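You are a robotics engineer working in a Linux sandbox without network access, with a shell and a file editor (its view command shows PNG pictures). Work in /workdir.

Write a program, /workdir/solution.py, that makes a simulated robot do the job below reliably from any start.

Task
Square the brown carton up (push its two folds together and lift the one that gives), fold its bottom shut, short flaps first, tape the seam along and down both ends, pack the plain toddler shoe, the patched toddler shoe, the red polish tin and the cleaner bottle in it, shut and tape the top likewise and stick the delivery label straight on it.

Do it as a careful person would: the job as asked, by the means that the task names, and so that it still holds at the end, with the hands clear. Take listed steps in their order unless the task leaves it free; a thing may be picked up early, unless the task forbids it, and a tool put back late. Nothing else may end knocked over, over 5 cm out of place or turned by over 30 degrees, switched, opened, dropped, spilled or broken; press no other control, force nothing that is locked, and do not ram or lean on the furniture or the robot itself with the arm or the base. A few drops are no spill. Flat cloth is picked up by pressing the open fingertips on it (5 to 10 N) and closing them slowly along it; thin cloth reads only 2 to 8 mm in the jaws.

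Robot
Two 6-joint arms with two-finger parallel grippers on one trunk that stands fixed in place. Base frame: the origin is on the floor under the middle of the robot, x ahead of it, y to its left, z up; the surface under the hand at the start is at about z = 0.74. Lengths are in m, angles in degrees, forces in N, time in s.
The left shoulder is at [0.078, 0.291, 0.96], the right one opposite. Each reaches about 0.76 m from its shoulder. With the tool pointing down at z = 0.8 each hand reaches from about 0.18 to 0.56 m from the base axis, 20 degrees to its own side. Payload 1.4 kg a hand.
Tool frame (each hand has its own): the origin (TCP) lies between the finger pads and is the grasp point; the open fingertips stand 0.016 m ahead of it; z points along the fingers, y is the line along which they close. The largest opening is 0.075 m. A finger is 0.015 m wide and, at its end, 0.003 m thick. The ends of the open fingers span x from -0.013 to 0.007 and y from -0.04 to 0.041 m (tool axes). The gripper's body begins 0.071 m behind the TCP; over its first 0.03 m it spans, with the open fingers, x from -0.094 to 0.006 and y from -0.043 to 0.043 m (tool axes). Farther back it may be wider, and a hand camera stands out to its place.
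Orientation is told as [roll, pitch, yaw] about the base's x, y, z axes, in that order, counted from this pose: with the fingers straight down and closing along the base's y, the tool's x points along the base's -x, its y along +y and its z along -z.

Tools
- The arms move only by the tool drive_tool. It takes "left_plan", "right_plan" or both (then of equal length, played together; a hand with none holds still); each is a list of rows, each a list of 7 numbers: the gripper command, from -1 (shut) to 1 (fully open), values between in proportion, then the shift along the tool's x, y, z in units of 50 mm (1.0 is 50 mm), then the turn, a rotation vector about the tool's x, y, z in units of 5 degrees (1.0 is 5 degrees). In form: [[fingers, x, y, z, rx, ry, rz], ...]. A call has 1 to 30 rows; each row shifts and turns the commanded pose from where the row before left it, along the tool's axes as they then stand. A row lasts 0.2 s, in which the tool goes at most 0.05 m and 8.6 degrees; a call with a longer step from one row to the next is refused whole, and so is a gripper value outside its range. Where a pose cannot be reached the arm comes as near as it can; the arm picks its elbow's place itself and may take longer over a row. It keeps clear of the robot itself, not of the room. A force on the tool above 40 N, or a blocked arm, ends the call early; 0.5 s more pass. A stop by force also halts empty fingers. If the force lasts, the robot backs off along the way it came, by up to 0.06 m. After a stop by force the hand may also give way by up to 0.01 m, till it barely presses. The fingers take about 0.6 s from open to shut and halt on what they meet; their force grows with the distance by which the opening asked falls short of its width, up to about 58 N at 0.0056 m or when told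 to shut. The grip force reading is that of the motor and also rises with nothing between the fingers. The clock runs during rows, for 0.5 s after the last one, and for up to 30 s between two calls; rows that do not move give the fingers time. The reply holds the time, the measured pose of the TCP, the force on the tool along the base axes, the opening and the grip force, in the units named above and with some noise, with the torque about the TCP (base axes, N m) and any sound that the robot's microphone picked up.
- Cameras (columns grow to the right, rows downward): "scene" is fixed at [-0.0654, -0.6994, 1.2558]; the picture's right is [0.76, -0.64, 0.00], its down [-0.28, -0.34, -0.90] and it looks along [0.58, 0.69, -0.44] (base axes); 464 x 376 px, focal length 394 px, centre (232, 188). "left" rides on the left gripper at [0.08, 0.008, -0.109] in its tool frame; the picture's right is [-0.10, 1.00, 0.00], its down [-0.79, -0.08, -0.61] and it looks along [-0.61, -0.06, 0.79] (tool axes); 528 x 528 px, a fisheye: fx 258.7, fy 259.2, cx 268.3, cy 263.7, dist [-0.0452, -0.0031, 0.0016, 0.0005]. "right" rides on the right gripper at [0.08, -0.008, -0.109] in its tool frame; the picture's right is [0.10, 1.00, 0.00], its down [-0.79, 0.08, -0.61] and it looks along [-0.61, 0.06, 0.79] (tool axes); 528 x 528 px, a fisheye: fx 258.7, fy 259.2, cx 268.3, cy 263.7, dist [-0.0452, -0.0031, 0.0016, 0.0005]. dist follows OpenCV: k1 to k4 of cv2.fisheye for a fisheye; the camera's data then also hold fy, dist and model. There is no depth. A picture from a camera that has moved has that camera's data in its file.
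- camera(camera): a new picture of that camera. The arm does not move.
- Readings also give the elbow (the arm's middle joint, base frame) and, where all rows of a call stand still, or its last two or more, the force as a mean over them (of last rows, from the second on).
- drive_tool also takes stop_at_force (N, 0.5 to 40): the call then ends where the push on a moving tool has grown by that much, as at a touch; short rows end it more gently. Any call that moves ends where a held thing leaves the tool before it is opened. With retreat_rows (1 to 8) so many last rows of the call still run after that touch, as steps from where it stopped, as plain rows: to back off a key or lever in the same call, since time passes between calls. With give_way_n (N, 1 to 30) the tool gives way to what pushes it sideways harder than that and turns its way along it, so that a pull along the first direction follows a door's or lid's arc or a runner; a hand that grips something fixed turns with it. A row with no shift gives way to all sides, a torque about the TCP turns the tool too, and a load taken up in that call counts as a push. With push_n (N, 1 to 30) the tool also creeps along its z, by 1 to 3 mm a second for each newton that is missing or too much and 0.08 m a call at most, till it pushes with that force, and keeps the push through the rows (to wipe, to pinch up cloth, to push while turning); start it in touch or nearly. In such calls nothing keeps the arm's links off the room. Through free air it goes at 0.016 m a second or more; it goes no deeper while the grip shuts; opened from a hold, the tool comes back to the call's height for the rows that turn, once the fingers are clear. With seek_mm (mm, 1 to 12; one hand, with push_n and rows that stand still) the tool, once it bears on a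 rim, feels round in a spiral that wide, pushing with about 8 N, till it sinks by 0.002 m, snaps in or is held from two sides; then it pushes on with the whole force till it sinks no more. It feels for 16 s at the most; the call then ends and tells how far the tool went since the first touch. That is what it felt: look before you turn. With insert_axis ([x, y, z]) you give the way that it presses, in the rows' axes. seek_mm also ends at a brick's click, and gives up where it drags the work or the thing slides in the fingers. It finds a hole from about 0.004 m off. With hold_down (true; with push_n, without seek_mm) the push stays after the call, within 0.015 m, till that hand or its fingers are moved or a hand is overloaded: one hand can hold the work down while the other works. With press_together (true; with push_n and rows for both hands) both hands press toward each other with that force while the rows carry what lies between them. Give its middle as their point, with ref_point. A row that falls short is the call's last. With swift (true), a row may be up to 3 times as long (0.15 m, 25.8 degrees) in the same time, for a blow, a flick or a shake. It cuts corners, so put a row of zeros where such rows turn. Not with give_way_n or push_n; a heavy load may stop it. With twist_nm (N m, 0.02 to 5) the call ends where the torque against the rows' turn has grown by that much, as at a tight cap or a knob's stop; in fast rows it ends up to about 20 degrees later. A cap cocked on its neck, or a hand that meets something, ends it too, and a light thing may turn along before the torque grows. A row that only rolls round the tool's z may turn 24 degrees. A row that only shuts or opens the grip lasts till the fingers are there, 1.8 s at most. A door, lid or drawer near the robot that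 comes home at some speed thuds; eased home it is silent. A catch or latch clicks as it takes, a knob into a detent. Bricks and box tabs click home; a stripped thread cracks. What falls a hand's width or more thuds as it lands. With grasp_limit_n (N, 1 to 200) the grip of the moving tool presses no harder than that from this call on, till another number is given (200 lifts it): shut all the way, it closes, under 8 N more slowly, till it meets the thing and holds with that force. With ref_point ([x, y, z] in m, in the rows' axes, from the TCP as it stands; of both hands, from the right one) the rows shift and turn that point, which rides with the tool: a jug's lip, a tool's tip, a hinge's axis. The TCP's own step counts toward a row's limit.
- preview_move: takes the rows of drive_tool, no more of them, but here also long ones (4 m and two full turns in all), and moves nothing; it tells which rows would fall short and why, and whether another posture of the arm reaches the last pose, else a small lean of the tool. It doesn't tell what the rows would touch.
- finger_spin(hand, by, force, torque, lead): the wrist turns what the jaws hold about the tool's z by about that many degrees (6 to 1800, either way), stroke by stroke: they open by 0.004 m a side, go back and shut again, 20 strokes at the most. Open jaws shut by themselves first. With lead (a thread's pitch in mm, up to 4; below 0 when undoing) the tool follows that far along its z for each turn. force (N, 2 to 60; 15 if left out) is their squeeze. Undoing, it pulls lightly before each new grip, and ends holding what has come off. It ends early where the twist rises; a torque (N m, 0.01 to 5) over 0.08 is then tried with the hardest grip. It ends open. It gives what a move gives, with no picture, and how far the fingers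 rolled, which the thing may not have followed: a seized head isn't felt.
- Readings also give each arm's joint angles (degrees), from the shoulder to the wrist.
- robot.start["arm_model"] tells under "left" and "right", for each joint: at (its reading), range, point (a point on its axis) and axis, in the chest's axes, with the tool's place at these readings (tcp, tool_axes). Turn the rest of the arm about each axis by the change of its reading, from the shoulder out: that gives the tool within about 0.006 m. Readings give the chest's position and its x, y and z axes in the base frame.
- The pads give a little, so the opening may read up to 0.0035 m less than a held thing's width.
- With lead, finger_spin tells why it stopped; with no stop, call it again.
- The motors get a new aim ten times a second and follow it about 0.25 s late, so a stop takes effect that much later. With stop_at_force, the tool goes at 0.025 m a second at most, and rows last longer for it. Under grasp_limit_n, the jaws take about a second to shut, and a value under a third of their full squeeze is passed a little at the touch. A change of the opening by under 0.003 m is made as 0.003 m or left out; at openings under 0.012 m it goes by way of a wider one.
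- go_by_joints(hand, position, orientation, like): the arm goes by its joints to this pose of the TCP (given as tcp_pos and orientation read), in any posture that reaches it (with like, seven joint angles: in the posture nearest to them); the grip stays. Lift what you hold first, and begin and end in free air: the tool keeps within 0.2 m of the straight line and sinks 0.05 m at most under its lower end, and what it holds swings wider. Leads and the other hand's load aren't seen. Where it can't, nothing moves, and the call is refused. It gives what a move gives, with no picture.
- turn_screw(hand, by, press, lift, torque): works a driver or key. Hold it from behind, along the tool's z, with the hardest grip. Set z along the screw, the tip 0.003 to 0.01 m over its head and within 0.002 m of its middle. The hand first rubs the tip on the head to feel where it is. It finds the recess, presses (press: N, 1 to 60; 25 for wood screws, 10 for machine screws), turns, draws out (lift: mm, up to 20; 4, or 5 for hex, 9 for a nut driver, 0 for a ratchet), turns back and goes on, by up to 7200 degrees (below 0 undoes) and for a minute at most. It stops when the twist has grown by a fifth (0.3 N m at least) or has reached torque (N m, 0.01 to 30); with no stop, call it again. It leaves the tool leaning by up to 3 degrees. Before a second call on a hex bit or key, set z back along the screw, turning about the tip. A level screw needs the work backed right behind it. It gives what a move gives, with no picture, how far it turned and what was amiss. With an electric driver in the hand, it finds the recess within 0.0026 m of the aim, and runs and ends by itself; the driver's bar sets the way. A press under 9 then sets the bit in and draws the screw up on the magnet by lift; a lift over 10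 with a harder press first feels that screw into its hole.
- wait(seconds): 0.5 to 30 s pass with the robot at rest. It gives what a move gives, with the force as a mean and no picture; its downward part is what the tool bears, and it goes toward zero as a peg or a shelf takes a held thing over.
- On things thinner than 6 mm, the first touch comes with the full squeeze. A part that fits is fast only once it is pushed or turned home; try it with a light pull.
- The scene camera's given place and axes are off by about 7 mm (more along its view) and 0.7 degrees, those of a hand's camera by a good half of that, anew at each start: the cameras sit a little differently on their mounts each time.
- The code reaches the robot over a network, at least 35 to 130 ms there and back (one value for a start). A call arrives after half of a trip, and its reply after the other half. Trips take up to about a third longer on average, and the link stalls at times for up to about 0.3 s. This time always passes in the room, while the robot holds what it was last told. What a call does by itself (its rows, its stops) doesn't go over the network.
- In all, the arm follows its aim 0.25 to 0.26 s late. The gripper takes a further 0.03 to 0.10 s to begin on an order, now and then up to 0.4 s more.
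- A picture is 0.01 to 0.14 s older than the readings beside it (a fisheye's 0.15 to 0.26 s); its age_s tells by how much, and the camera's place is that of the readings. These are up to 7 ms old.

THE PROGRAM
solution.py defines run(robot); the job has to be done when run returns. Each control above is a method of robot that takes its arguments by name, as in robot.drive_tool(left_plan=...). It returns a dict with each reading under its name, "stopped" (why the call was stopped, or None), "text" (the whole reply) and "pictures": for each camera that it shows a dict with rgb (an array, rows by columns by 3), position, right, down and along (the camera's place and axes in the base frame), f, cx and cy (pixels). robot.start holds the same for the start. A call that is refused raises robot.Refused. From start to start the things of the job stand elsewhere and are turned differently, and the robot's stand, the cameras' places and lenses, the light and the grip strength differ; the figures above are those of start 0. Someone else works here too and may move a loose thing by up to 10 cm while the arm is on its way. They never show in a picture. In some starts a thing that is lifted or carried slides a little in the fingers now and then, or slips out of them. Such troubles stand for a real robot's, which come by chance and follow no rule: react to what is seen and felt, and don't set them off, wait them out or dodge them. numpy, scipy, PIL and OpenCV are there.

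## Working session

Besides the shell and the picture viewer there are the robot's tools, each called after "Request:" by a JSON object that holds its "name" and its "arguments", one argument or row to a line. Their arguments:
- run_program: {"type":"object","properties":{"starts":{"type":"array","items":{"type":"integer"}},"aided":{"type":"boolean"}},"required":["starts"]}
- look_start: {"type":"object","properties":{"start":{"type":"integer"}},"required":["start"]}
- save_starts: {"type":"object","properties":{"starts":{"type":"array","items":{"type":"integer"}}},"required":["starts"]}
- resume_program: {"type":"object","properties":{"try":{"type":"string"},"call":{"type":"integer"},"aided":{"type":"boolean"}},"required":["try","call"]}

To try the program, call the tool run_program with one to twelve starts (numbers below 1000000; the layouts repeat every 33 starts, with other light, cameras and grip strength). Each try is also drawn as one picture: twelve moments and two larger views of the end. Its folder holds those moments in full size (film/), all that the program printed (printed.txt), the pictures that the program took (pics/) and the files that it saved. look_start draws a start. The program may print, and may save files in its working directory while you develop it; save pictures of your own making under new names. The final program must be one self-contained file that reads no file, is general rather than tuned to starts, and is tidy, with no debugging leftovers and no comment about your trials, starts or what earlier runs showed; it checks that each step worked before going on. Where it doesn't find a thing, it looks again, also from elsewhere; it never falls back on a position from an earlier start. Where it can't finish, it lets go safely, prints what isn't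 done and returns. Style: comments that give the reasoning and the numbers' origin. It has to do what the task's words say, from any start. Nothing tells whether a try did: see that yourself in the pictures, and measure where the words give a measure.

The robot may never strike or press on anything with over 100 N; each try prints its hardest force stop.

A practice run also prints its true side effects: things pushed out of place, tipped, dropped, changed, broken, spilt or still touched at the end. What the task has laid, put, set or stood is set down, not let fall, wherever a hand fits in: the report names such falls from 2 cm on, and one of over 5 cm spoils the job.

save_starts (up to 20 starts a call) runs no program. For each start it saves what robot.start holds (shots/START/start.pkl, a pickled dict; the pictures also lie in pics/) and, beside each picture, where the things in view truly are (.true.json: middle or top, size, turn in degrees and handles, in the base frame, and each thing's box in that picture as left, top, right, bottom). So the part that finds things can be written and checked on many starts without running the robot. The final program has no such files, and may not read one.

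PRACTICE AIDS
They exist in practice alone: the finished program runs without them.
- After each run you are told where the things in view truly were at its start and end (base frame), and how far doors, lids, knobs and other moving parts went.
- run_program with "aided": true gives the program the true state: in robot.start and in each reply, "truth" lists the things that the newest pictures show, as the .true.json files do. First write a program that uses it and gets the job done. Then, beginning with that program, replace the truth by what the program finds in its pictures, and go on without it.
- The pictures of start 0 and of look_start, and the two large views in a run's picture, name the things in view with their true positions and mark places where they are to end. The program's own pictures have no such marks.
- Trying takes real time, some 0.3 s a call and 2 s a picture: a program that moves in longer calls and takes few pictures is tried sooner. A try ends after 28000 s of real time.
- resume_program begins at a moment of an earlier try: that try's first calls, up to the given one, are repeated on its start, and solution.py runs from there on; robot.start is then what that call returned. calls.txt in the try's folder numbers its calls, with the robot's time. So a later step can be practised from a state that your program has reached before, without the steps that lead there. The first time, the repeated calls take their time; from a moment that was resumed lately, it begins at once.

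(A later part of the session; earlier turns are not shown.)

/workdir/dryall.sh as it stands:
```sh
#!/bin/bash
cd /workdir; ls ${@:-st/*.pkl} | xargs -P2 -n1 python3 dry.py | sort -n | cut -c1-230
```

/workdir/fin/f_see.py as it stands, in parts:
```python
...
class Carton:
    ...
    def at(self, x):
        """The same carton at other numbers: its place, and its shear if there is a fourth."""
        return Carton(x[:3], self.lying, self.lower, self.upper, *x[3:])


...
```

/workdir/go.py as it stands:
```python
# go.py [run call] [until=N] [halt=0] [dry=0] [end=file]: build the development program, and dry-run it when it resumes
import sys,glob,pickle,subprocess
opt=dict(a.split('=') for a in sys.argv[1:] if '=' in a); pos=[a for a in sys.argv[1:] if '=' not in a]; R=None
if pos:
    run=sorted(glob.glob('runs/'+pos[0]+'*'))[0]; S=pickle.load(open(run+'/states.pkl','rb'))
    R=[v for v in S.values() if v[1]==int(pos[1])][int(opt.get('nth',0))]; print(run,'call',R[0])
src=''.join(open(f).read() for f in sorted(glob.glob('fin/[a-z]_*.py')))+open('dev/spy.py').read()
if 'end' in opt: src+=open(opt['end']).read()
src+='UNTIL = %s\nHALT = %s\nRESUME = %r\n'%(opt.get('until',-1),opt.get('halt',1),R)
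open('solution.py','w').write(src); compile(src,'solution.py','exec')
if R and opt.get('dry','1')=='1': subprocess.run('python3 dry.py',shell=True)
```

```bash
cd /workdir && ls && grep -n "FALLEN" -r fin/ && grep -n "def roll_shoe" -A70 fin/*.py | head -130
```

```text
__pycache__
ba0.py
ba1.py
ba2.py
build.sh
ctx.sh
dev
dl.sh
dry.py
dryall.sh
dumptrue.py
ed.py
exp_pack.py
fin
fin_107
fin_117
fin_119
fin_128
fin_137
final.py
fitk.py
go.py
kept.py
last.sh
lay.py
lg.sh
mont.py
o1.py
o10.py
o11.py
o12.py
o13.py
o14.py
o15.py
o16.py
o17.py
o18.py
o19.py
o2.py
o20.py
o21.py
o3.py
o4.py
o5.py
o6.py
o7.py
o8.py
o9.py
off.py
pics
probe
reach.py
runs
shape.py
shots
show.py
solution.py
src
st
start0
sum.sh
surv.py
sv.py
t1.py
t2.py
t3.py
t_body.py
t_body2.py
t_body3.py
t_bot.py
t_cal.py
t_cal2.py
t_cams.py
t_fall.py
t_find.py
t_fit.py
t_gun.py
t_k.py
t_k2.py
t_k3.py
t_lab.py
t_leg.py
t_model.py
t_piv.py
t_rec.py
t_roll.py
t_shoe.py
t_shoe2.py
t_state.py
t_tin.py
t_tint.py
t_top.py
t_true.py
t_x.py
tops.py
unused.py
v
vlib.py
zoom.py
fin/f_see.py:191:FALLEN = {"gun": [fallen_gun(*lie) for lie in ((0, 0, 0.029), (180, 4, 0.021), (90, 7, 0.018), (-90, 21, 0.032))],
fin/g_scene.py:195:            agrees, place, shape = max(map(anywhere, FALLEN.get(name, [shape])), key=lambda t: t[0])
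fin/h_goods.py:222:def roll_shoe(scene, name):
fin/h_goods.py-223-    """Takes a fallen shoe across its heel, and lets it go rolled by 60 degrees toward its sole: it sinks on to its next side."""
fin/h_goods.py-224-    rig, lie = scene.rig, scene.shapes[name].lie
fin/h_goods.py-225-    hold = lie.at((-0.03, 0, 0.02)) * (1, 1, 0) + 0.032 * UP
fin/h_goods.py-226-    grips = [Grip(lie.inverse() @ tipped(hold, leaning(end, lean), PAD_TIP), 0.066, (0.03, 0.056), 30) for lean in (0, 20, -20, 35, 48) for end in (0, 180)]
fin/h_goods.py-227-    rolls = [Pose((0, 0, 0), rot(vec(1, 0, 0), angle)) @ lie for angle in (60, -60)]
fin/h_goods.py-228-    rolls = [roll.shifted((0.008 - roll.at(np.vstack([SOLE, UPPER]))[:, 2].min()) * UP) for roll in rolls if roll.r[2, 2] > lie.r[2, 2]]
fin/h_goods.py-229-    near = (at for at in places_near(scene.spot(*RIGHTING), 0.2, 0.05, range(-150, 181, 30)) if fits(scene, name, at, 0.045))
fin/h_goods.py-230-    places = [at @ roll for at in itertools.islice(near, 150) for roll in rolls]
fin/h_goods.py-231-    hand = best(HANDS, lambda h: carry_plan(scene, h, name, scene.at(name), places, grips)[0] / 0.5, f"turn the {name} over")
fin/h_goods.py-232-    rig.park(OTHER[hand])
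fin/h_goods.py-233-    to = take_for(scene, hand, name, places, grips)
fin/h_goods.py-234-    pose = (to @ scene.held[hand][1].pose).shifted(-0.008 * UP)  # on the table: else it would roll back off the lower fingertip
fin/h_goods.py-235-    rig.travel(hand, pose.shifted(0.04 * UP), speed=0.15)
fin/h_goods.py-236-    rig.settle(hand)
fin/h_goods.py-237-    rig.move(speed=0.03, rest=2, **{hand: pose})
fin/h_goods.py-238-    scene.put(name, (*to.p[:2], heading(to.r[:, 0])))
fin/h_goods.py-239-    scene.dropped.add(name)
fin/h_goods.py-240-    release(scene, hand, rig.opening(hand) + 0.012)
fin/h_goods.py-241-    rig.move(speed=0.04, **{hand: [pose @ Pose((0, 0, -0.045)), clear_of(pose, 0.09)]})
fin/h_goods.py-242-    scene.known(name, hand)
fin/h_goods.py-243-
fin/h_goods.py-244-
fin/h_goods.py-245-def bring(scene, name, places):
fin/h_goods.py-246-    """Stands a thing at one of these places, with the hand that can."""
fin/h_goods.py-247-    for _ in range(4):
fin/h_goods.py-248-        if "shoe" in name and not scene.upright(name):
fin/h_goods.py-249-            roll_shoe(scene, name)
fin/h_goods.py-250-    for turns_left in (3, 2, 1, 0):
fin/h_goods.py-251-        ease, hand = easiest(HANDS, lambda h: carry_plan(scene, h, name, scene.at(name), places)[0] / 0.5)
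fin/h_goods.py-252-        if name != "bottle" or scene.upright(name) or ease > 0.8 or not turns_left or not turn_bottle(scene):
fin/h_goods.py-253-            break
fin/h_goods.py-254-    if hand is None:
fin/h_goods.py-255-        raise Trouble(f"no way is found to reach the {name}")
fin/h_goods.py-256-    scene.rig.park(OTHER[hand])
fin/h_goods.py-257-    carry(scene, hand, name, places)
fin/h_goods.py-258-
fin/h_goods.py-259-
fin/h_goods.py-260-def lowering(name):
fin/h_goods.py-261-    """How the right hand packs a thing: its grips, its way down in the carton's frame, and the opening that frees it.
fin/h_goods.py-262-
fin/h_goods.py-263-    The floor is 228 by 158 mm. The shoes lie along the long walls, the tin at their heels, and the bottle stands
fin/h_goods.py-264-    in the lane between them. The hand is tilted toward the robot so that the wrist's motor clears the far flap.
fin/h_goods.py-265-    """
fin/h_goods.py-266-    def way(r, *steps):
fin/h_goods.py-267-        return [tipped(vec(s, f, z), rot(vec(1, 0, 0), -tilt) @ r) for s, f, z, tilt in steps]
fin/h_goods.py-268-
fin/h_goods.py-269-    directions = sorted(range(-180, 180, 15), key=lambda d: abs(d - 20))
fin/h_goods.py-270-    if name == "plain shoe":
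fin/h_goods.py-271-        return [shoe_grip(-1, 0, 0)], way(leaning(0, 0), (-0.025, -0.03, 0.255, 24), (-0.005, -0.045, 0.13, 27),
fin/h_goods.py-272-                                          (-0.005, -0.058, 0.05, 27), (-0.005, -0.0645, 0.039, 27)), 0.016
fin/h_goods.py-273-    if name == "patched shoe":
fin/h_goods.py-274-        return [shoe_grip(-1, 0, 0)], way(leaning(0, 0), (-0.025, -0.005, 0.255, 10), (-0.005, 0.008, 0.13, 7),
fin/h_goods.py-275-                                          (-0.005, 0.02, 0.045, 3), (-0.005, 0.026, 0.03, 2)), 0.02
fin/h_goods.py-276-    if name == "tin":
fin/h_goods.py-277-        return [round_grip(name, d, 35) for d in directions], way(leaning(180, 35), (-0.068, 0, 0.24, 10), (-0.068, -0.002, 0.08, 10),
fin/h_goods.py-278-                                                                  (-0.072, -0.004, 0.03, 10), (-0.078, -0.004, 0.017, 10)), 0.068
fin/h_goods.py-279-    return [round_grip(name, d, 0) for d in directions], way(leaning(180, 0), (0.004, -0.01, 0.275, 14), (0.004, 0, 0.13, 4),
fin/h_goods.py-280-                                                             (0.004, 0, 0.07, 0), (0.004, 0, 0.057, 0)), 0.052
fin/h_goods.py-281-
fin/h_goods.py-282-
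fin/h_goods.py-283-def seen_in_carton(scene, name, at, pictures):
fin/h_goods.py-284-    """Whether the pictures show a thing about there, on the carton's floor. Its shade takes off some colour."""
fin/h_goods.py-285-    def model(x):
fin/h_goods.py-286-        return placed_looks(THINGS[name].looks, level(*x).shifted(0.008 * UP))
fin/h_goods.py-287-
fin/h_goods.py-288-    x, agrees = fit(pictures, model, (*at.p[:2], heading(at.r[:, 0])), (0.008, 0.008, 8), scene.on_table, halvings=2)
fin/h_goods.py-289-    keep("packed " + name, pictures, at, x)  # dev
fin/h_goods.py-290-    log("   seen", name, "q%.2f" % agrees)
fin/h_goods.py-291-    return agrees > THINGS[name].sure / 2
fin/h_goods.py-292-
```

```bash
cd /workdir && sed -n 150,200p fin/f_see.py && sed -n 165,235p fin/g_scene.py
```

```text
              ("white", (0.027, 0, FEEDER_TOP), 0.09), (-40, 0, 40), 0.4, [((0.027, 0, 0.037), (0.06, 0.06, 0.037))])
# The tape gun lies on its steel plate; its frame is under the handle, with x toward the nose.
ROLL = vec(0.125, 0.026, 0.029)
HANDLE, HUB = cuboid((-0.0595, 0.07), (-0.011, 0.011), (0.012, 0.046)), drum(*ROLL[:2], 0.038, (0.056,))
ROLLS = [drum(*ROLL[:2], 0.055, (0.006, 0.054)), drum(0.235, -0.035, 0.0125, (0.004, 0.054))]
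PLATE = np.array([(0.05, -0.019, 0), (0.05, 0.036, 0), (0.155, 0.036, 0), (0.232, -0.03, 0), (0.23, -0.042, 0)])
GUN = Thing([([HANDLE, HUB], counts(red=1, teal=-1)), (ROLLS, counts(teal=-1))], ("red", (0.125, 0.026, 0.05), 0.06), range(-60, 121, 30), 0.55,
            [((0.005, 0, 0.029), (0.065, 0.012, 0.018)), (ROLL, (0.05, 0.055, 0.029)), ((0.21, -0.025, 0.029), (0.038, 0.023, 0.029))])
# The flat carton, with x along its walls to the robot's right. Its bottom flaps face the robot.
FLAT = Thing([([cuboid((-0.206, 0.206), (-0.1405, 0.1405), (0, 0.008))], counts(brown=1, teal=-1))],
             ("brown", (0, 0, 0.005), 0.25), (-120, -90, -60), 0.6, [((0, 0, 0.007), (0.207, 0.141, 0.007))])
THINGS = {"gun": GUN, "carton": FLAT, "label": LABEL, "plain shoe": SHOE, "patched shoe": SHOE, "tin": TIN, "bottle": BOTTLE}
GOODS = ("plain shoe", "patched shoe", "tin", "bottle")


def fallen(thing, roll, pitch, height):
    """The thing rolled and pitched about the point 29 mm over its origin, which comes to lie at a height."""
    lie = Pose(height * UP, rot(vec(0, 1, 0), -pitch) @ rot(vec(1, 0, 0), roll)) @ Pose(-0.029 * UP)
    return thing._replace(turns=range(0, 360, 30), lie=lie)


def only(colour):
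    return counts(**{"teal": -1, "red": -1, "brown": -1, "grey": -1, colour: 1})


def fallen_gun(roll, pitch, height):
    steel = counts(grey=1, teal=1 if abs(roll) == 90 else -1, red=-1, brown=-1)  # upright, the plate mirrors the table
    looks = [([HANDLE, PLATE, *ROLLS], only("brown")), ([HANDLE], only("red")), ([HUB], only("red")), ([HUB - 0.052 * UP], only("red")),
             (ROLLS[:1], only("brown")), (ROLLS[1:], counts(dark=1, teal=-2)), ([PLATE], steel)]
    return fallen(GUN._replace(looks=looks, spot=("red", (0, 0, 0.029), 0.04), sure=0.5, hiding=True), roll, pitch, height)


def fallen_shoe(roll, pitch, height):
    welt = SOLE + 0.009 * UP  # up to here it is white
    looks = [SHOE.looks[0], ([SOLE], only("brown")), ([np.vstack([SOLE, welt])], only("grey")), ([np.vstack([welt, UPPER])], only("red"))]
    spot = ("brown", (0, 0, 0), 0.06) if roll == 180 else SHOE.spot
    return fallen(SHOE._replace(looks=looks, spot=spot, sure=0.45, hiding=True), roll, pitch, height)


# How things may lie after a fall. The gun and the shoes: as they should, the other way up, or on either side.
LYING_BOTTLE = fallen(BOTTLE, 0, 90, 0.019)  # its cap points along -x
FALLEN = {"gun": [fallen_gun(*lie) for lie in ((0, 0, 0.029), (180, 4, 0.021), (90, 7, 0.018), (-90, 21, 0.032))],
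          **dict.fromkeys(GOODS[:2], [SHOE] + [fallen_shoe(*lie) for lie in ((180, -10, 0.008), (100, 0, 0.02), (-100, 0, 0.02))]),
          "bottle": [BOTTLE, LYING_BOTTLE]}


def placed_looks(looks, pose):
    return [([pose.at(solid) for solid in solids], weights) for solids, weights in looks]


def bulk_blocks(thing, pose):
        """Looks for a thing in the pictures: first where it was, then all over. Notes its place if it is found."""
        others = [block for key, block in self.rig.blocks.items() if key.startswith(tuple(THINGS)) and not key.startswith(name)]

        def vacant(at):
            return all(np.any(abs(block.local(at)[:2]) > half[:2]) for block, half in others)

        def possible(at):  # the goods and the label lie on the carton's left; far right there is red clutter
            return self.on_table(at) and vacant(at) and (name in ("gun", "carton") or at[1] > (-0.5 if name in self.dropped else -0.3))

        def fitted(shape, guess, **how):
            steps = vec(shape.spot[2] / 5, shape.spot[2] / 5, 10 * (len(shape.turns) > 1))
            place, agrees = fit(pictures, lambda x: placed_looks(shape.looks, level(*x) @ shape.lie), guess, steps, self.on_table,
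                                hiding=shape.hiding, **how)
            middle = (level(*place) @ shape.lie).at(THINGS[name].spot[1])
            return agrees * (possible(middle) if shape.hiding else vacant(middle)), place, shape

        def anywhere(shape):
            colour, patch, size = shape.spot[0], shape.lie.at(shape.spot[1]), shape.spot[2]
            seen = [at[:2] for at in spots(pictures, colour, patch[2], size) if possible(at)]
            guesses = [(*(at - (rot_z(turn) @ patch)[:2]), turn) for at in seen[:8] for turn in shape.turns]
            if shape.hiding:  # the patch may face away from the camera
                guesses += [self.places[name] + (0, 0, turn) for turn in (-20, 0, 20)]
            tries = [fitted(shape, guess, leeway=0.05, halvings=3) for guess in guesses]
            return fitted(shape, max(tries, key=lambda t: t[0])[1]) if tries else (0, None, shape)

        shape = THINGS[name] if self.upright(name) else self.shapes[name]
        if name in self.dropped:
            if name != "carton":  # its card has the colour of the tape and of the shoes' soles
                for picture, (block, half) in itertools.product(pictures, (b for key, b in self.rig.blocks.items() if key.startswith("carton"))):
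                    blank_out(picture, block, half + 0.01)
            agrees, place, shape = max(map(anywhere, FALLEN.get(name, [shape])), key=lambda t: t[0])
        else:
            agrees, place, _ = fitted(shape, self.places[name]) if name in self.places else (0, None, shape)
            if agrees < shape.sure or np.linalg.norm((place - self.places[name])[:2]) > 0.015:
                agrees, place, _ = max(anywhere(shape), (agrees, place, shape), key=lambda t: t[0])
        if len(pictures) < 6: keep(name, pictures, self.places.get(name), place)  # dev
        log("   search", name, compare(name, place), "q%.2f" % agrees, "" if shape.lie.r[2, 2] > 0.9 else shape.lie.r[2].round(1))
        if agrees >= shape.sure:
            self.put(name, place, shape)
            self.dropped.discard(name)
        return agrees >= shape.sure

    def locate(self, name, hand, pictures=()):
        """Finds a thing in the pictures, or else in new ones: of where it was, then of the whole table."""
        def more():
            if name in self.places:
                distance = 0.15 + 1.2 * THINGS[name].spot[2] + 0.12 * (name in self.dropped)
                yield from itertools.islice(self.views(hand, self.at(name).at(THINGS[name].spot[1]) * (1, 1, 0) + TABLE_Z * UP, distance, 68), 2)
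                self.dropped.add(name)  # it may have been knocked over
            if self.untaped:  # the left hand has to let the flaps go first
                return
            for h in (hand, OTHER[hand]):
                self.rig.park(OTHER[h])
                for x, y in ((0.4, 0.0), (0.6, 0.05), (0.55, 0.3 * SIDE[h]), (0.35, 0.3 * SIDE[h]), (0.45, 0.55 * SIDE[h])):
                    yield from itertools.islice(self.views(h, vec(x, y - 0.1 * (h == "right"), TABLE_Z), 0.32, 60), 1)

        if not (pictures and self.search(name, pictures)):
            pictures = []
            for picture in more():
                pictures.append(picture)
                if len(pictures) > (name in self.dropped) and self.search(name, pictures):  # it takes two to tell how it lies
                    break
            else:
                raise Trouble(f"the {name} is not to be seen")
            if len(pictures) > 2:
                self.rig.park(OTHER[hand])
        return self.at(name)

    def known(self, name, hand):
        """Where a thing lies; one that has fallen is looked for first."""
        return self.locate(name, hand) if name in self.dropped else self.at(name)
```

```bash
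cd /workdir && grep -n "^SOLE\|^UPPER\|^SHOE" -A2 fin/f_see.py && cat > /tmp/t.py <<'E'
import re
src=''.join(open('/workdir/fin/'+f).read() for f in ['a_kin.py','b_cam.py','c_shape.py','d_rig.py','e_calib.py','f_see.py'])
g={'__name__':'x'}
try:
    exec(src,g)
except Exception as e:
    print('err',e)
import numpy as np
for r in (90,100,110,120,180):
    t=g['fallen'](g['SHOE'],r,0 if r<180 else -10,0.02 if r<180 else 0.008)
    print(r,t.lie.at(np.vstack([g['SOLE'],g['UPPER']]))[:,2].min().round(4))
E
python3 /tmp/t.py; cat dev/shoe.py
```

```text
134:SOLE = mirrored([(-0.072, 0.008, 0), (-0.058, 0.021, 0), (0.025, 0.0275, 0), (0.055, 0.024, 0), (0.072, 0.009, 0)])
135:UPPER = mirrored([(0.06, 0.014, 0.018), (0.045, 0.016, 0.021), (0.025, 0.018, 0.026), (-0.005, 0.006, 0.04), (-0.055, 0.017, 0.039),
136-                  (-0.068, 0.006, 0.042)])
137:SHOE = Thing([([np.vstack([SOLE + 0.003 * UP, UPPER])], counts(red=1, teal=-1)),
138-              # The opening, which is not red, tells the heel from the toe.
139-              ([mirrored([(-0.06, 0.005, 0.039), (-0.048, 0.012, 0.037), (-0.025, 0.012, 0.035)])], counts(red=-2))],
90 -0.0075
100 -0.002
110 0.0006
120 0.0003
180 -0.002
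_play0 = Rig._play; ON = [0]
def _play(s, aims, o):
    _play0(s, aims, o)
    if not DRY and ON[0] > 0:
        ON[0] -= 1
        h = next(iter(aims)); SPY.camera(camera="scene"); SPY.camera(camera=h)
        t = SPY.now.get("patched toddler shoe") or {}
        log("      shoe", t.get("centre"), "yaw", t.get("yaw"), "tilt", t.get("tilt"), "hand roll %.0f" % math.degrees(math.asin(s.pose(h).r[2, 1])), s.pose(h).p.round(3), "o%.0f" % (1000 * s.opening(h)))
Rig._play = _play
_take_for = take_for; N = [0]
def take_for(*a):
    N[0] += 1
    if N[0] > MOST: raise Trouble("enough")
    r = _take_for(*a); ON[0] = 5; return r
MOST = 3
```

```bash
cd /workdir && sed -i 's/((180, -10, 0.008), (100, 0, 0.02), (-100, 0, 0.02))/((180, -10, 0.008), (110, 0, 0.02), (-110, 0, 0.02))/' fin/f_see.py && grep -n "110, 0, 0.02" fin/f_see.py && python3 go.py 137_start203 15 nth=2 halt=1 until=16 dry=0 end=dev/shoe.py
```

```text
192:          **dict.fromkeys(GOODS[:2], [SHOE] + [fallen_shoe(*lie) for lie in ((180, -10, 0.008), (110, 0, 0.02), (-110, 0, 0.02))]),
runs/137_start203 call 483
```

Request:
{"name": "resume_program", "arguments": {
  "try": "137_start203",
  "call": 483,
  "aided": true
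}}

```text
start 203: the program ran to its end; ended at 965 s after 126 calls; force stops 0; side effects: none; picture: runs/142_start203/film.png
truly, at the start (base frame, m): brown carton middle [0.316, -0.095, 0.742], turned -75.0 degrees; plain toddler shoe middle [0.241, 0.279, 0.761], turned 169.0 degrees; brown carton inside top [0.268, -0.108, 0.828], turned -75.0 degrees; patched toddler shoe middle [0.339, 0.152, 0.761], turned -87.0 degrees; red polish tin middle [0.491, 0.035, 0.752], turned 109.0 degrees; cleaner bottle middle [0.351, 0.262, 0.784], turned -148.0 degrees; delivery label middle [0.508, 0.217, 0.815], turned -92.0 degrees; brown carton left wall middle [0.307, -0.061, 0.749], turned to 2.0 degrees (shut 90.0, open 0.0); brown carton left bottom flap middle [0.215, -0.086, 0.749], turned to 0.0 degrees (shut 90.0, open 0.0); brown carton front bottom flap middle [0.221, -0.121, 0.742], turned to 0.0 degrees (shut 90.0, open 0.0); brown carton left top flap middle [0.399, -0.036, 0.749], turned to 0.0 degrees (shut 90.0, open 0.0); brown carton front top flap middle [0.412, -0.069, 0.742], turned to 0.0 degrees (shut 90.0, open 0.0); brown carton back wall middle [0.361, -0.259, 0.752], turned to 178.0 degrees (shut 90.0, open 0.0); brown carton back bottom flap middle [0.266, -0.285, 0.752], turned to 0.0 degrees (shut 90.0, open 0.0); label feeder middle [0.534, 0.216, 0.777], turned -92.0 degrees; brown carton back top flap middle [0.456, -0.233, 0.752], turned to 0.0 degrees (shut 90.0, open 0.0)
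truly, at the end (base frame, m): brown carton middle [0.503, -0.279, 0.797], turned -82.0 degrees; plain toddler shoe middle [0.466, -0.249, 0.768], turned 6.0 degrees; brown carton inside top [0.417, -0.291, 0.748], turned -82.0 degrees; patched toddler shoe middle [0.368, -0.26, 0.768], turned 9.0 degrees; red polish tin middle [0.491, 0.09, 0.752], turned -11.0 degrees; cleaner bottle middle [0.351, 0.262, 0.784], turned -148.0 degrees; delivery label middle [0.508, 0.217, 0.815], turned -92.0 degrees; brown carton front top flap middle [0.496, -0.28, 0.896], turned to 8.2 degrees (shut 90.0, open 0.0); brown carton back top flap middle [0.331, -0.298, 0.896], turned to 0.9 degrees (shut 90.0, open 0.0); brown carton right top flap middle [0.433, -0.409, 0.892], turned to 0.0 degrees (shut 90.0, open 0.0); brown carton left top flap middle [0.399, -0.168, 0.892], turned to -0.0 degrees (shut 90.0, open 0.0); brown carton right wall middle [0.433, -0.409, 0.797], turned to 91.8 degrees (shut 90.0, open 0.0); brown carton back wall middle [0.33, -0.298, 0.797], turned to 88.2 degrees (shut 90.0, open 0.0); brown carton left wall middle [0.399, -0.168, 0.797], turned to 91.8 degrees (shut 90.0, open 0.0); brown carton right bottom flap middle [0.429, -0.366, 0.746], turned to 90.0 degrees (shut 90.0, open 0.0); brown carton front bottom flap middle [0.46, -0.285, 0.742], turned to 90.2 degrees (shut 90.0, open 0.0)
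truly, parts that move: brown carton left wall turns from 90 (shut) to 0 (open) degrees: 2 at the start, 2 to 91.8 on the way, 91.8 at the end; brown carton left bottom flap turns from 90 (shut) to 0 (open) degrees: 0 at the start, 0 to 90 on the way, 90 at the end; brown carton front bottom flap turns from 90 (shut) to 0 (open) degrees: 0 at the start, 0 to 90.2 on the way, 90.2 at the end; brown carton left top flap turns from 90 (shut) to 0 (open) degrees: 0 at the start, 0 to 0 on the way, -0 at the end; brown carton front top flap turns from 90 (shut) to 0 (open) degrees: 0 at the start, 0 to 8.2 on the way, 8.2 at the end; brown carton back wall turns from 90 (shut) to 0 (open) degrees: 178 at the start, 88.2 to 178 on the way, 88.2 at the end; brown carton back bottom flap turns from 90 (shut) to 0 (open) degrees: 0 at the start, 0 to 90.2 on the way, 90.2 at the end; brown carton back top flap turns from 90 (shut) to 0 (open) degrees: 0 at the start, 0 to 0.9 on the way, 0.9 at the end
```

```bash
cd /workdir && grep -v '^#' runs/142_start203/log.txt | grep -n "search\|shoe\|seen" | tail -40; python3 go.py halt=0 && ./dryall.sh 2>&1 | tail -40
```

```text
1:== 15 pack the patched shoe  call 483 t807 cpu1
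2:   search patched shoe 0.423 0.009 7 off -12 1 180 tilt 170 q0.84 [-0.2  0.  -1. ]
3:   best turn the patched shoe over left 2.0
4:   search patched shoe 0.423 0.009 5 off -12 1 178 tilt 170 q0.88 [-0.2  0.  -1. ]
5:   best carry the patched shoe  1
6:   search patched shoe 0.423 0.009 6 off -12 1 179 tilt 170 q0.87 [-0.2  0.  -1. ]
7:      shoe [0.363, -0.006, 0.796] yaw 93.0 tilt 114 hand roll -59 [0.319 0.02  0.808] o39
8:      shoe [0.362, -0.008, 0.798] yaw 93.0 tilt 114 hand roll -59 [0.319 0.018 0.811] o39
9:      shoe [0.362, -0.011, 0.764] yaw 93.0 tilt 114 hand roll -60 [0.319 0.016 0.777] o39
10:      shoe [0.36, -0.011, 0.762] yaw 85.0 tilt 115 hand roll -60 [0.319 0.016 0.777] o51
11:      shoe [0.359, -0.007, 0.763] yaw 76.0 tilt 107 hand roll -60 [0.32  0.06  0.854] o51
12:   search patched shoe 0.348 -0.017 -6 off -12 -9 -175 tilt 109 q0.77 [ 0.   0.9 -0.3]
13:   best turn the patched shoe over left 2.0
14:   search patched shoe 0.346 -0.017 -8 off -14 -9 -178 tilt 110 q0.96 [ 0.   0.9 -0.3]
15:   best carry the patched shoe  1
16:   search patched shoe 0.349 -0.017 -6 off -11 -9 -176 tilt 110 q0.87 [ 0.   0.9 -0.3]
17:      shoe [0.358, 0.003, 0.81] yaw -87.0 tilt 52 hand roll -59 [0.315 0.023 0.822] o34
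18:      shoe [0.36, 0.001, 0.812] yaw -88.0 tilt 51 hand roll -60 [0.316 0.022 0.823] o34
19:      shoe [0.361, 0.001, 0.772] yaw -88.0 tilt 51 hand roll -60 [0.317 0.021 0.784] o34
20:      shoe [0.361, 0.009, 0.773] yaw -83.0 tilt 33 hand roll -60 [0.317 0.021 0.783] o46
21:   MOVED patched toddler shoe [ -4.  29. -12.] tilt 0
22:      shoe [0.357, 0.038, 0.761] yaw -91.0 tilt 0 hand roll -60 [0.319 0.065 0.861] o46
23:   search patched shoe 0.349 0.037 -1 off -8 -1 -0 q0.50 
24:   search patched shoe 0.347 0.036 -1 off -10 -2 0 q0.50 
25:   best carry the patched shoe  1
26:   search patched shoe 0.350 0.037 -2 off -7 -1 -1 q0.47 
27:      shoe [0.424, -0.059, 0.8] yaw -57.0 tilt 1 hand roll -13 [ 0.385 -0.098  0.816] o3
28:      shoe [0.425, -0.061, 0.8] yaw -57.0 tilt 1 hand roll -13 [ 0.388 -0.098  0.816] o3
29:      shoe [0.424, -0.059, 0.773] yaw -57.0 tilt 1 hand roll -13 [ 0.387 -0.097  0.789] o3
30:      shoe [0.424, -0.059, 0.766] yaw -57.0 tilt 1 hand roll -13 [ 0.386 -0.097  0.782] o3
31:      shoe [0.424, -0.058, 0.761] yaw -57.0 tilt 0 hand roll -13 [ 0.386 -0.097  0.781] o22
33:   search patched shoe 0.413 -0.058 32 off -11 -0 -0 q0.53 
34:   best grip the patched shoe  1
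35:   search patched shoe 0.414 -0.058 32 off -10 -0 -1 q0.45 
36:   packed patched shoe [34. 37. 28.] turn 2 tilt 0
37:   seen patched shoe q0.52
0 dry to step 23 21s over 23r:11.6 near {} 23:TROUBLE  the right hand cannot reach [0.254 0.091 0.862] | _command < _command < command < move < roll < tape
1 dry to step 28 21s over 23r:8.8 near {} 
2 dry to step 23 20s over 23r:11.7 near {} 23:TROUBLE  the right hand cannot reach [0.254 0.091 0.858] | _command < _command < command < move < roll < tape
3 dry to step 28 24s over 4r:2.3 23r:9.3 near {} 
4 dry to step 28 29s over 4r:1.2 23r:8.8 near {} 
5 dry to step 23 28s over 23r:12.1 near {} 23:TROUBLE  the right hand cannot reach [0.254 0.09  0.873] | _command < _command < command < move < roll < tape
6 dry to step 28 21s over 23r:9.2 near {} 
7 dry to step 28 25s over 23r:9.3 near {} 
8 dry to step 28 22s over 23r:7.3 near {} 
9 dry to step 23 19s over 4r:0.1 23r:10.8 near {} 23:TROUBLE  the right hand cannot reach [0.28  0.061 0.888] | _command < _command < command < move < roll < tape
10 dry to step 28 21s over 23r:7.2 near {} 
11 dry to step 28 23s over 23r:7.1 near {} 16:carry the tin  0.4
12 dry to step 11 14s over  near {} 11:TROUBLE  the right hand finds no free way to [ 0.354 -0.691  0.809] | travel < set_down < put_gun_down < put_gun_aside
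13 dry to step 28 23s over 23r:9.8 near {} 
14 dry to step 28 21s over 4r:0.1 23r:8.6 near {} 
15 dry to step 23 20s over 23r:10.5 near {} 23:TROUBLE  the right hand cannot reach [0.281 0.085 0.868] | _command < _command < command < move < roll < tape
16 dry to step 28 21s over 23r:10.2 near {} 
17 dry to step 23 19s over 23r:12.4 near {} 23:TROUBLE  the right hand cannot reach [0.253 0.092 0.868] | _command < _command < command < move < roll < tape
18 dry to step 23 18s over 23r:12.2 near {} 23:TROUBLE  the right hand cannot reach [0.255 0.09  0.857] | _command < _command < command < move < roll < tape
19 dry to step 23 31s over 23r:11 near {} 23:TROUBLE  the right hand cannot reach [0.28  0.061 0.888] | _command < _command < command < move < roll < tape
21 dry to step 28 23s over 23r:10.3 near {} 
31 dry to step 23 22s over 23r:12.6 near {} 23:TROUBLE  the right hand cannot reach [0.254 0.091 0.858] | _command < _command < command < move < roll < tape
```

```bash
cd /workdir && sed -n 137,150p fin/f_see.py; cat go.py | head -60; grep -h "search .* shoe" runs/137_start*/log.txt | grep -o "q[0-9.]*" | sort | uniq -c
```

```text
SHOE = Thing([([np.vstack([SOLE + 0.003 * UP, UPPER])], counts(red=1, teal=-1)),
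              # The opening, which is not red, tells the heel from the toe.
              ([mirrored([(-0.06, 0.005, 0.039), (-0.048, 0.012, 0.037), (-0.025, 0.012, 0.035)])], counts(red=-2))],
             ("red", (0, 0, 0.025), 0.06), range(0, 360, 45), 0.36, [((0, 0, 0.021), (0.072, 0.028, 0.021))])
TIN = Thing([([drum(0, 0, 0.029, (0, 0.024))], counts(red=2, teal=-1)), ([drum(0, 0, 0.04, (0, 0.024))], counts(red=-1))],
            ("red", (0, 0, 0.02), 0.05), (0,), 0.5, [((0, 0, 0.012), (0.029, 0.029, 0.012))])
BOTTLE = Thing([([drum(0, 0, 0.019, (0, 0.058))], counts(white=0.3, green=0.3, teal=-0.6)),
                ([drum(0, 0, 0.012, (0.072, 0.089))], counts(green=2, teal=-1))],
               ("green", (0, 0, 0.082), 0.025), (0,), 0.3, [((0, 0, 0.0445), (0.019, 0.019, 0.0445))])
# The label lies on its feeder with its free end (-x) toward the robot.
FEEDER_TOP = 0.075
LABEL = Thing([([cuboid((-0.057, 0.057), (-0.038, 0.038), (FEEDER_TOP,))], counts(paper=1.6, dark=-0.7)),
               ([cuboid((-0.07, 0.072), (-0.053, 0.053), (FEEDER_TOP,))], counts(paper=-0.6))],
              ("white", (0.027, 0, FEEDER_TOP), 0.09), (-40, 0, 40), 0.4, [((0.027, 0, 0.037), (0.06, 0.06, 0.037))])
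# go.py [run call] [until=N] [halt=0] [dry=0] [end=file]: build the development program, and dry-run it when it resumes
import sys,glob,pickle,subprocess
opt=dict(a.split('=') for a in sys.argv[1:] if '=' in a); pos=[a for a in sys.argv[1:] if '=' not in a]; R=None
if pos:
    run=sorted(glob.glob('runs/'+pos[0]+'*'))[0]; S=pickle.load(open(run+'/states.pkl','rb'))
    R=[v for v in S.values() if v[1]==int(pos[1])][int(opt.get('nth',0))]; print(run,'call',R[0])
src=''.join(open(f).read() for f in sorted(glob.glob('fin/[a-z]_*.py')))+open('dev/spy.py').read()
if 'end' in opt: src+=open(opt['end']).read()
src+='UNTIL = %s\nHALT = %s\nRESUME = %r\n'%(opt.get('until',-1),opt.get('halt',1),R)
open('solution.py','w').write(src); compile(src,'solution.py','exec')
if R and opt.get('dry','1')=='1': subprocess.run('python3 dry.py',shell=True)
      4 q0.02
      1 q0.03
      1 q0.06
      3 q0.07
      1 q0.08
      1 q0.09
      1 q0.11
      1 q0.13
      2 q0.14
      3 q0.15
      3 q0.16
      5 q0.19
      2 q0.21
      5 q0.26
      1 q0.27
      8 q0.29
      1 q0.31
      1 q0.34
      1 q0.40
      1 q0.41
      2 q0.46
      2 q0.47
     10 q0.48
     15 q0.49
     15 q0.50
     13 q0.51
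     11 q0.52
     10 q0.53
      8 q0.54
     10 q0.55
      7 q0.56
      5 q0.57
      4 q0.58
      1 q0.60
      1 q0.61
      2 q0.62
      1 q0.63
      2 q0.64
      3 q0.65
      2 q0.66
```

```bash
cd /workdir && python3 go.py halt=0 && cp -r fin fin_143
```

```text
(no output)
```

Request:
{"name": "run_program", "arguments": {
  "starts": [212,213,214,215,216,217,218,219,220,221,222,223],
  "aided": true
}}

```text
start 212: the program ran to its end; ended at 1306 s after 763 calls; force stops 0; side effects: none; picture: runs/143_start212/film.png
truly, at the start (base frame, m): brown carton middle [0.411, -0.047, 0.742], turned -93.0 degrees; plain toddler shoe middle [0.328, 0.309, 0.761], turned 6.0 degrees; brown carton inside top [0.361, -0.044, 0.828], turned -93.0 degrees; patched toddler shoe middle [0.359, 0.129, 0.761], turned -91.0 degrees; red polish tin middle [0.421, 0.292, 0.752], turned -143.0 degrees; cleaner bottle middle [0.501, 0.388, 0.784], turned 163.0 degrees; delivery label middle [0.555, 0.225, 0.815], turned -54.0 degrees; brown carton left bottom flap middle [0.318, -0.006, 0.749], turned to 0.0 degrees (shut 90.0, open 0.0); brown carton front bottom flap middle [0.312, -0.041, 0.742], turned to 0.0 degrees (shut 90.0, open 0.0); brown carton left wall middle [0.413, -0.012, 0.749], turned to 2.0 degrees (shut 90.0, open 0.0); brown carton back bottom flap middle [0.302, -0.211, 0.752], turned to 0.0 degrees (shut 90.0, open 0.0); label feeder middle [0.576, 0.241, 0.777], turned -54.0 degrees; brown carton back wall middle [0.401, -0.217, 0.752], turned to 178.0 degrees (shut 90.0, open 0.0); brown carton right bottom flap middle [0.304, -0.246, 0.745], turned to -0.0 degrees (shut 90.0, open 0.0); brown carton left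 top flap middle [0.508, -0.018, 0.749], turned to 0.0 degrees (shut 90.0, open 0.0); brown carton front top flap middle [0.51, -0.053, 0.742], turned to 0.0 degrees (shut 90.0, open 0.0)
truly, at the end (base frame, m): brown carton middle [0.488, -0.048, 0.797], turned -49.0 degrees; delivery label middle [0.388, -0.13, 0.855], turned -138.0 degrees; brown carton back top flap middle [0.385, -0.129, 0.853], turned to 90.2 degrees (shut 90.0, open 0.0); brown carton right top flap middle [0.473, -0.161, 0.848], turned to 91.6 degrees (shut 90.0, open 0.0); brown carton back wall middle [0.353, -0.157, 0.797], turned to 87.9 degrees (shut 90.0, open 0.0); brown carton right wall middle [0.5, -0.195, 0.797], turned to 92.1 degrees (shut 90.0, open 0.0); brown carton front top flap middle [0.455, -0.076, 0.853], turned to 90.2 degrees (shut 90.0, open 0.0); red tape gun middle [0.49, -0.434, 0.769], turned 17.0 degrees
truly, parts that move: brown carton left bottom flap turns from 90 (shut) to 0 (open) degrees: 0 at the start, 0 to 157 on the way, 89.9 at the end; brown carton front bottom flap turns from 90 (shut) to 0 (open) degrees: 0 at the start, -2.3 to 90.3 on the way, 90 at the end; brown carton left wall turns from 90 (shut) to 0 (open) degrees: 2 at the start, 2 to 135 on the way, 92.1 at the end; brown carton back bottom flap turns from 90 (shut) to 0 (open) degrees: 0 at the start, -9.9 to 90.3 on the way, 90 at the end; brown carton back wall turns from 90 (shut) to 0 (open) degrees: 178 at the start, 45 to 178 on the way, 87.9 at the end; brown carton right bottom flap turns from 90 (shut) to 0 (open) degrees: -0 at the start, -0 to 146.7 on the way, 89.8 at the end; brown carton left top flap turns from 90 (shut) to 0 (open) degrees: 0 at the start, 0 to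 145 on the way, 90 at the end; brown carton front top flap turns from 90 (shut) to 0 (open) degrees: 0 at the start, -11.4 to 90.3 on the way, 90.2 at the end

start 213: the program ran to its end; ended at 1327 s after 754 calls; force stops 0; side effects: none; picture: runs/143_start213/film.png
truly, at the start (base frame, m): plain toddler shoe middle [0.526, 0.193, 0.761], turned -6.0 degrees; brown carton inside top [0.453, -0.16, 0.828], turned -78.0 degrees; patched toddler shoe middle [0.422, 0.175, 0.761], turned 5.0 degrees; red polish tin middle [0.7, 0.027, 0.752], turned -61.0 degrees; cleaner bottle middle [0.732, 0.125, 0.784], turned 83.0 degrees; delivery label middle [0.647, 0.243, 0.815], turned -81.0 degrees; brown carton left bottom flap middle [0.401, -0.135, 0.749], turned to 0.0 degrees (shut 90.0, open 0.0); brown carton front bottom flap middle [0.405, -0.17, 0.742], turned to 0.0 degrees (shut 90.0, open 0.0); brown carton left wall middle [0.494, -0.116, 0.749], turned to 2.0 degrees (shut 90.0, open 0.0); brown carton back bottom flap middle [0.439, -0.337, 0.752], turned to 0.0 degrees (shut 90.0, open 0.0); brown carton left top flap middle [0.587, -0.097, 0.749], turned to 0.0 degrees (shut 90.0, open 0.0); brown carton right bottom flap middle [0.45, -0.37, 0.745], turned to -0.0 degrees (shut 90.0, open 0.0); brown carton back wall middle [0.536, -0.317, 0.752], turned to 178.0 degrees (shut 90.0, open 0.0)
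truly, at the end (base frame, m): brown carton middle [0.526, -0.044, 0.797], turned -44.0 degrees; delivery label middle [0.429, -0.135, 0.855], turned -136.0 degrees; brown carton back top flap middle [0.43, -0.132, 0.853], turned to 90.2 degrees (shut 90.0, open 0.0); brown carton right top flap middle [0.52, -0.157, 0.848], turned to 92.2 degrees (shut 90.0, open 0.0); brown carton back wall middle [0.399, -0.163, 0.797], turned to 87.9 degrees (shut 90.0, open 0.0); brown carton front top flap middle [0.495, -0.074, 0.853], turned to 90.2 degrees (shut 90.0, open 0.0); brown carton left top flap middle [0.405, -0.049, 0.849], turned to 90.0 degrees (shut 90.0, open 0.0); brown carton right wall middle [0.549, -0.189, 0.797], turned to 92.1 degrees (shut 90.0, open 0.0)
truly, parts that move: brown carton left bottom flap turns from 90 (shut) to 0 (open) degrees: 0 at the start, 0 to 153.6 on the way, 90 at the end; brown carton front bottom flap turns from 90 (shut) to 0 (open) degrees: 0 at the start, -2.3 to 90.3 on the way, 90 at the end; brown carton left wall turns from 90 (shut) to 0 (open) degrees: 2 at the start, 2 to 135 on the way, 92.1 at the end; brown carton back bottom flap turns from 90 (shut) to 0 (open) degrees: 0 at the start, -10.1 to 90.4 on the way, 90 at the end; brown carton left top flap turns from 90 (shut) to 0 (open) degrees: 0 at the start, 0 to 145.1 on the way, 90 at the end; brown carton right bottom flap turns from 90 (shut) to 0 (open) degrees: -0 at the start, -0 to 148.3 on the way, 89.8 at the end; brown carton back wall turns from 90 (shut) to 0 (open) degrees: 178 at the start, 45 to 178 on the way, 87.9 at the end; brown carton front top flap turns from 90 (shut) to 0 (open) degrees: 0 at the start, -11 to 90.3 on the way, 90.2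 at the end

start 214: the program ran to its end; ended at 1695 s after 1006 calls; force stops 0; side effects: none; picture: runs/143_start214/film.png
truly, at the start (base frame, m): brown carton middle [0.455, -0.099, 0.742], turned -66.0 degrees; plain toddler shoe middle [0.379, 0.256, 0.761], turned 72.0 degrees; brown carton inside top [0.41, -0.119, 0.828], turned -66.0 degrees; patched toddler shoe middle [0.411, 0.117, 0.761], turned -85.0 degrees; red polish tin middle [0.599, 0.118, 0.752], turned -111.0 degrees; cleaner bottle middle [0.713, 0.003, 0.784], turned -142.0 degrees; delivery label middle [0.517, 0.256, 0.815], turned -90.0 degrees; brown carton left bottom flap middle [0.354, -0.105, 0.749], turned to 0.0 degrees (shut 90.0, open 0.0); brown carton front bottom flap middle [0.365, -0.138, 0.742], turned to 0.0 degrees (shut 90.0, open 0.0); brown carton left wall middle [0.441, -0.066, 0.749], turned to 2.0 degrees (shut 90.0, open 0.0); label feeder middle [0.543, 0.256, 0.777], turned -90.0 degrees; brown carton back bottom flap middle [0.434, -0.294, 0.752], turned to 0.0 degrees (shut 90.0, open 0.0); brown carton left top flap middle [0.528, -0.028, 0.749], turned to 0.0 degrees (shut 90.0, open 0.0); brown carton front top flap middle [0.546, -0.059, 0.742], turned to 0.0 degrees (shut 90.0, open 0.0); brown carton right bottom flap middle [0.451, -0.324, 0.745], turned to -0.0 degrees (shut 90.0, open 0.0); brown carton back wall middle [0.524, -0.254, 0.752], turned to 178.0 degrees (shut 90.0, open 0.0)
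truly, at the end (base frame, m): brown carton middle [0.486, -0.053, 0.797], turned -48.0 degrees; delivery label middle [0.387, -0.139, 0.855], turned -137.0 degrees; brown carton back top flap middle [0.386, -0.137, 0.853], turned to 90.2 degrees (shut 90.0, open 0.0); brown carton right top flap middle [0.474, -0.167, 0.848], turned to 92.1 degrees (shut 90.0, open 0.0); brown carton back wall middle [0.354, -0.166, 0.797], turned to 87.9 degrees (shut 90.0, open 0.0); brown carton right wall middle [0.502, -0.2, 0.797], turned to 92.1 degrees (shut 90.0, open 0.0); brown carton front top flap middle [0.454, -0.082, 0.853], turned to 90.2 degrees (shut 90.0, open 0.0); label feeder middle [0.543, 0.256, 0.777], turned -90.0 degrees
truly, parts that move: brown carton left bottom flap turns from 90 (shut) to 0 (open) degrees: 0 at the start, 0 to 93 on the way, 89.9 at the end; brown carton front bottom flap turns from 90 (shut) to 0 (open) degrees: 0 at the start, -1.8 to 90.3 on the way, 90.2 at the end; brown carton left wall turns from 90 (shut) to 0 (open) degrees: 2 at the start, 2 to 135 on the way, 92.1 at the end; brown carton back bottom flap turns from 90 (shut) to 0 (open) degrees: 0 at the start, -10.4 to 90.3 on the way, 90 at the end; brown carton left top flap turns from 90 (shut) to 0 (open) degrees: 0 at the start, 0 to 143.8 on the way, 90 at the end; brown carton front top flap turns from 90 (shut) to 0 (open) degrees: 0 at the start, -10.9 to 90.3 on the way, 90.2 at the end; brown carton right bottom flap turns from 90 (shut) to 0 (open) degrees: -0 at the start, -0 to 150.1 on the way, 89.7 at the end; brown carton back wall turns from 90 (shut) to 0 (open) degrees: 178 at the start, 45 to 178 on the way, 87.9 at the end
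Trying to pack the bottle: a move was stopped: stopped in row 6 (right hand): the held thing left the tool; the commanded pose is now the measured one
Trying to pack the bottle: no way is found to carry the bottle
Trying to tape the top: a move was stopped: stopped in row 27 (right hand): the held thing left the tool; the commanded pose is now the measured one
Trying to have the tape gun ready again: no way is found to reach the gun

start 215: the program ran to its end; ended at 1321 s after 732 calls; force stops 0; side effects: none; picture: runs/143_start215/film.png
truly, at the start (base frame, m): brown carton middle [0.428, -0.1, 0.742], turned -59.0 degrees; plain toddler shoe middle [0.483, 0.3, 0.761], turned -30.0 degrees; brown carton inside top [0.385, -0.126, 0.828], turned -59.0 degrees; patched toddler shoe middle [0.363, 0.107, 0.761], turned -89.0 degrees; red polish tin middle [0.621, 0.015, 0.752], turned 60.0 degrees; cleaner bottle middle [0.491, 0.125, 0.784], turned 101.0 degrees; delivery label middle [0.664, 0.192, 0.815], turned -66.0 degrees; brown carton left bottom flap middle [0.328, -0.118, 0.749], turned to 0.0 degrees (shut 90.0, open 0.0); brown carton front bottom flap middle [0.343, -0.151, 0.742], turned to 0.0 degrees (shut 90.0, open 0.0); brown carton left wall middle [0.41, -0.07, 0.749], turned to 2.0 degrees (shut 90.0, open 0.0); brown carton left top flap middle [0.492, -0.022, 0.749], turned to 0.0 degrees (shut 90.0, open 0.0); brown carton back bottom flap middle [0.429, -0.297, 0.752], turned to 0.0 degrees (shut 90.0, open 0.0); brown carton front top flap middle [0.513, -0.05, 0.742], turned to 0.0 degrees (shut 90.0, open 0.0); brown carton back wall middle [0.514, -0.247, 0.752], turned to 178.0 degrees (shut 90.0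, open 0.0); brown carton right bottom flap middle [0.45, -0.325, 0.745], turned to -0.0 degrees (shut 90.0, open 0.0); brown carton right wall middle [0.532, -0.277, 0.745], turned to 2.0 degrees (shut 90.0, open 0.0)
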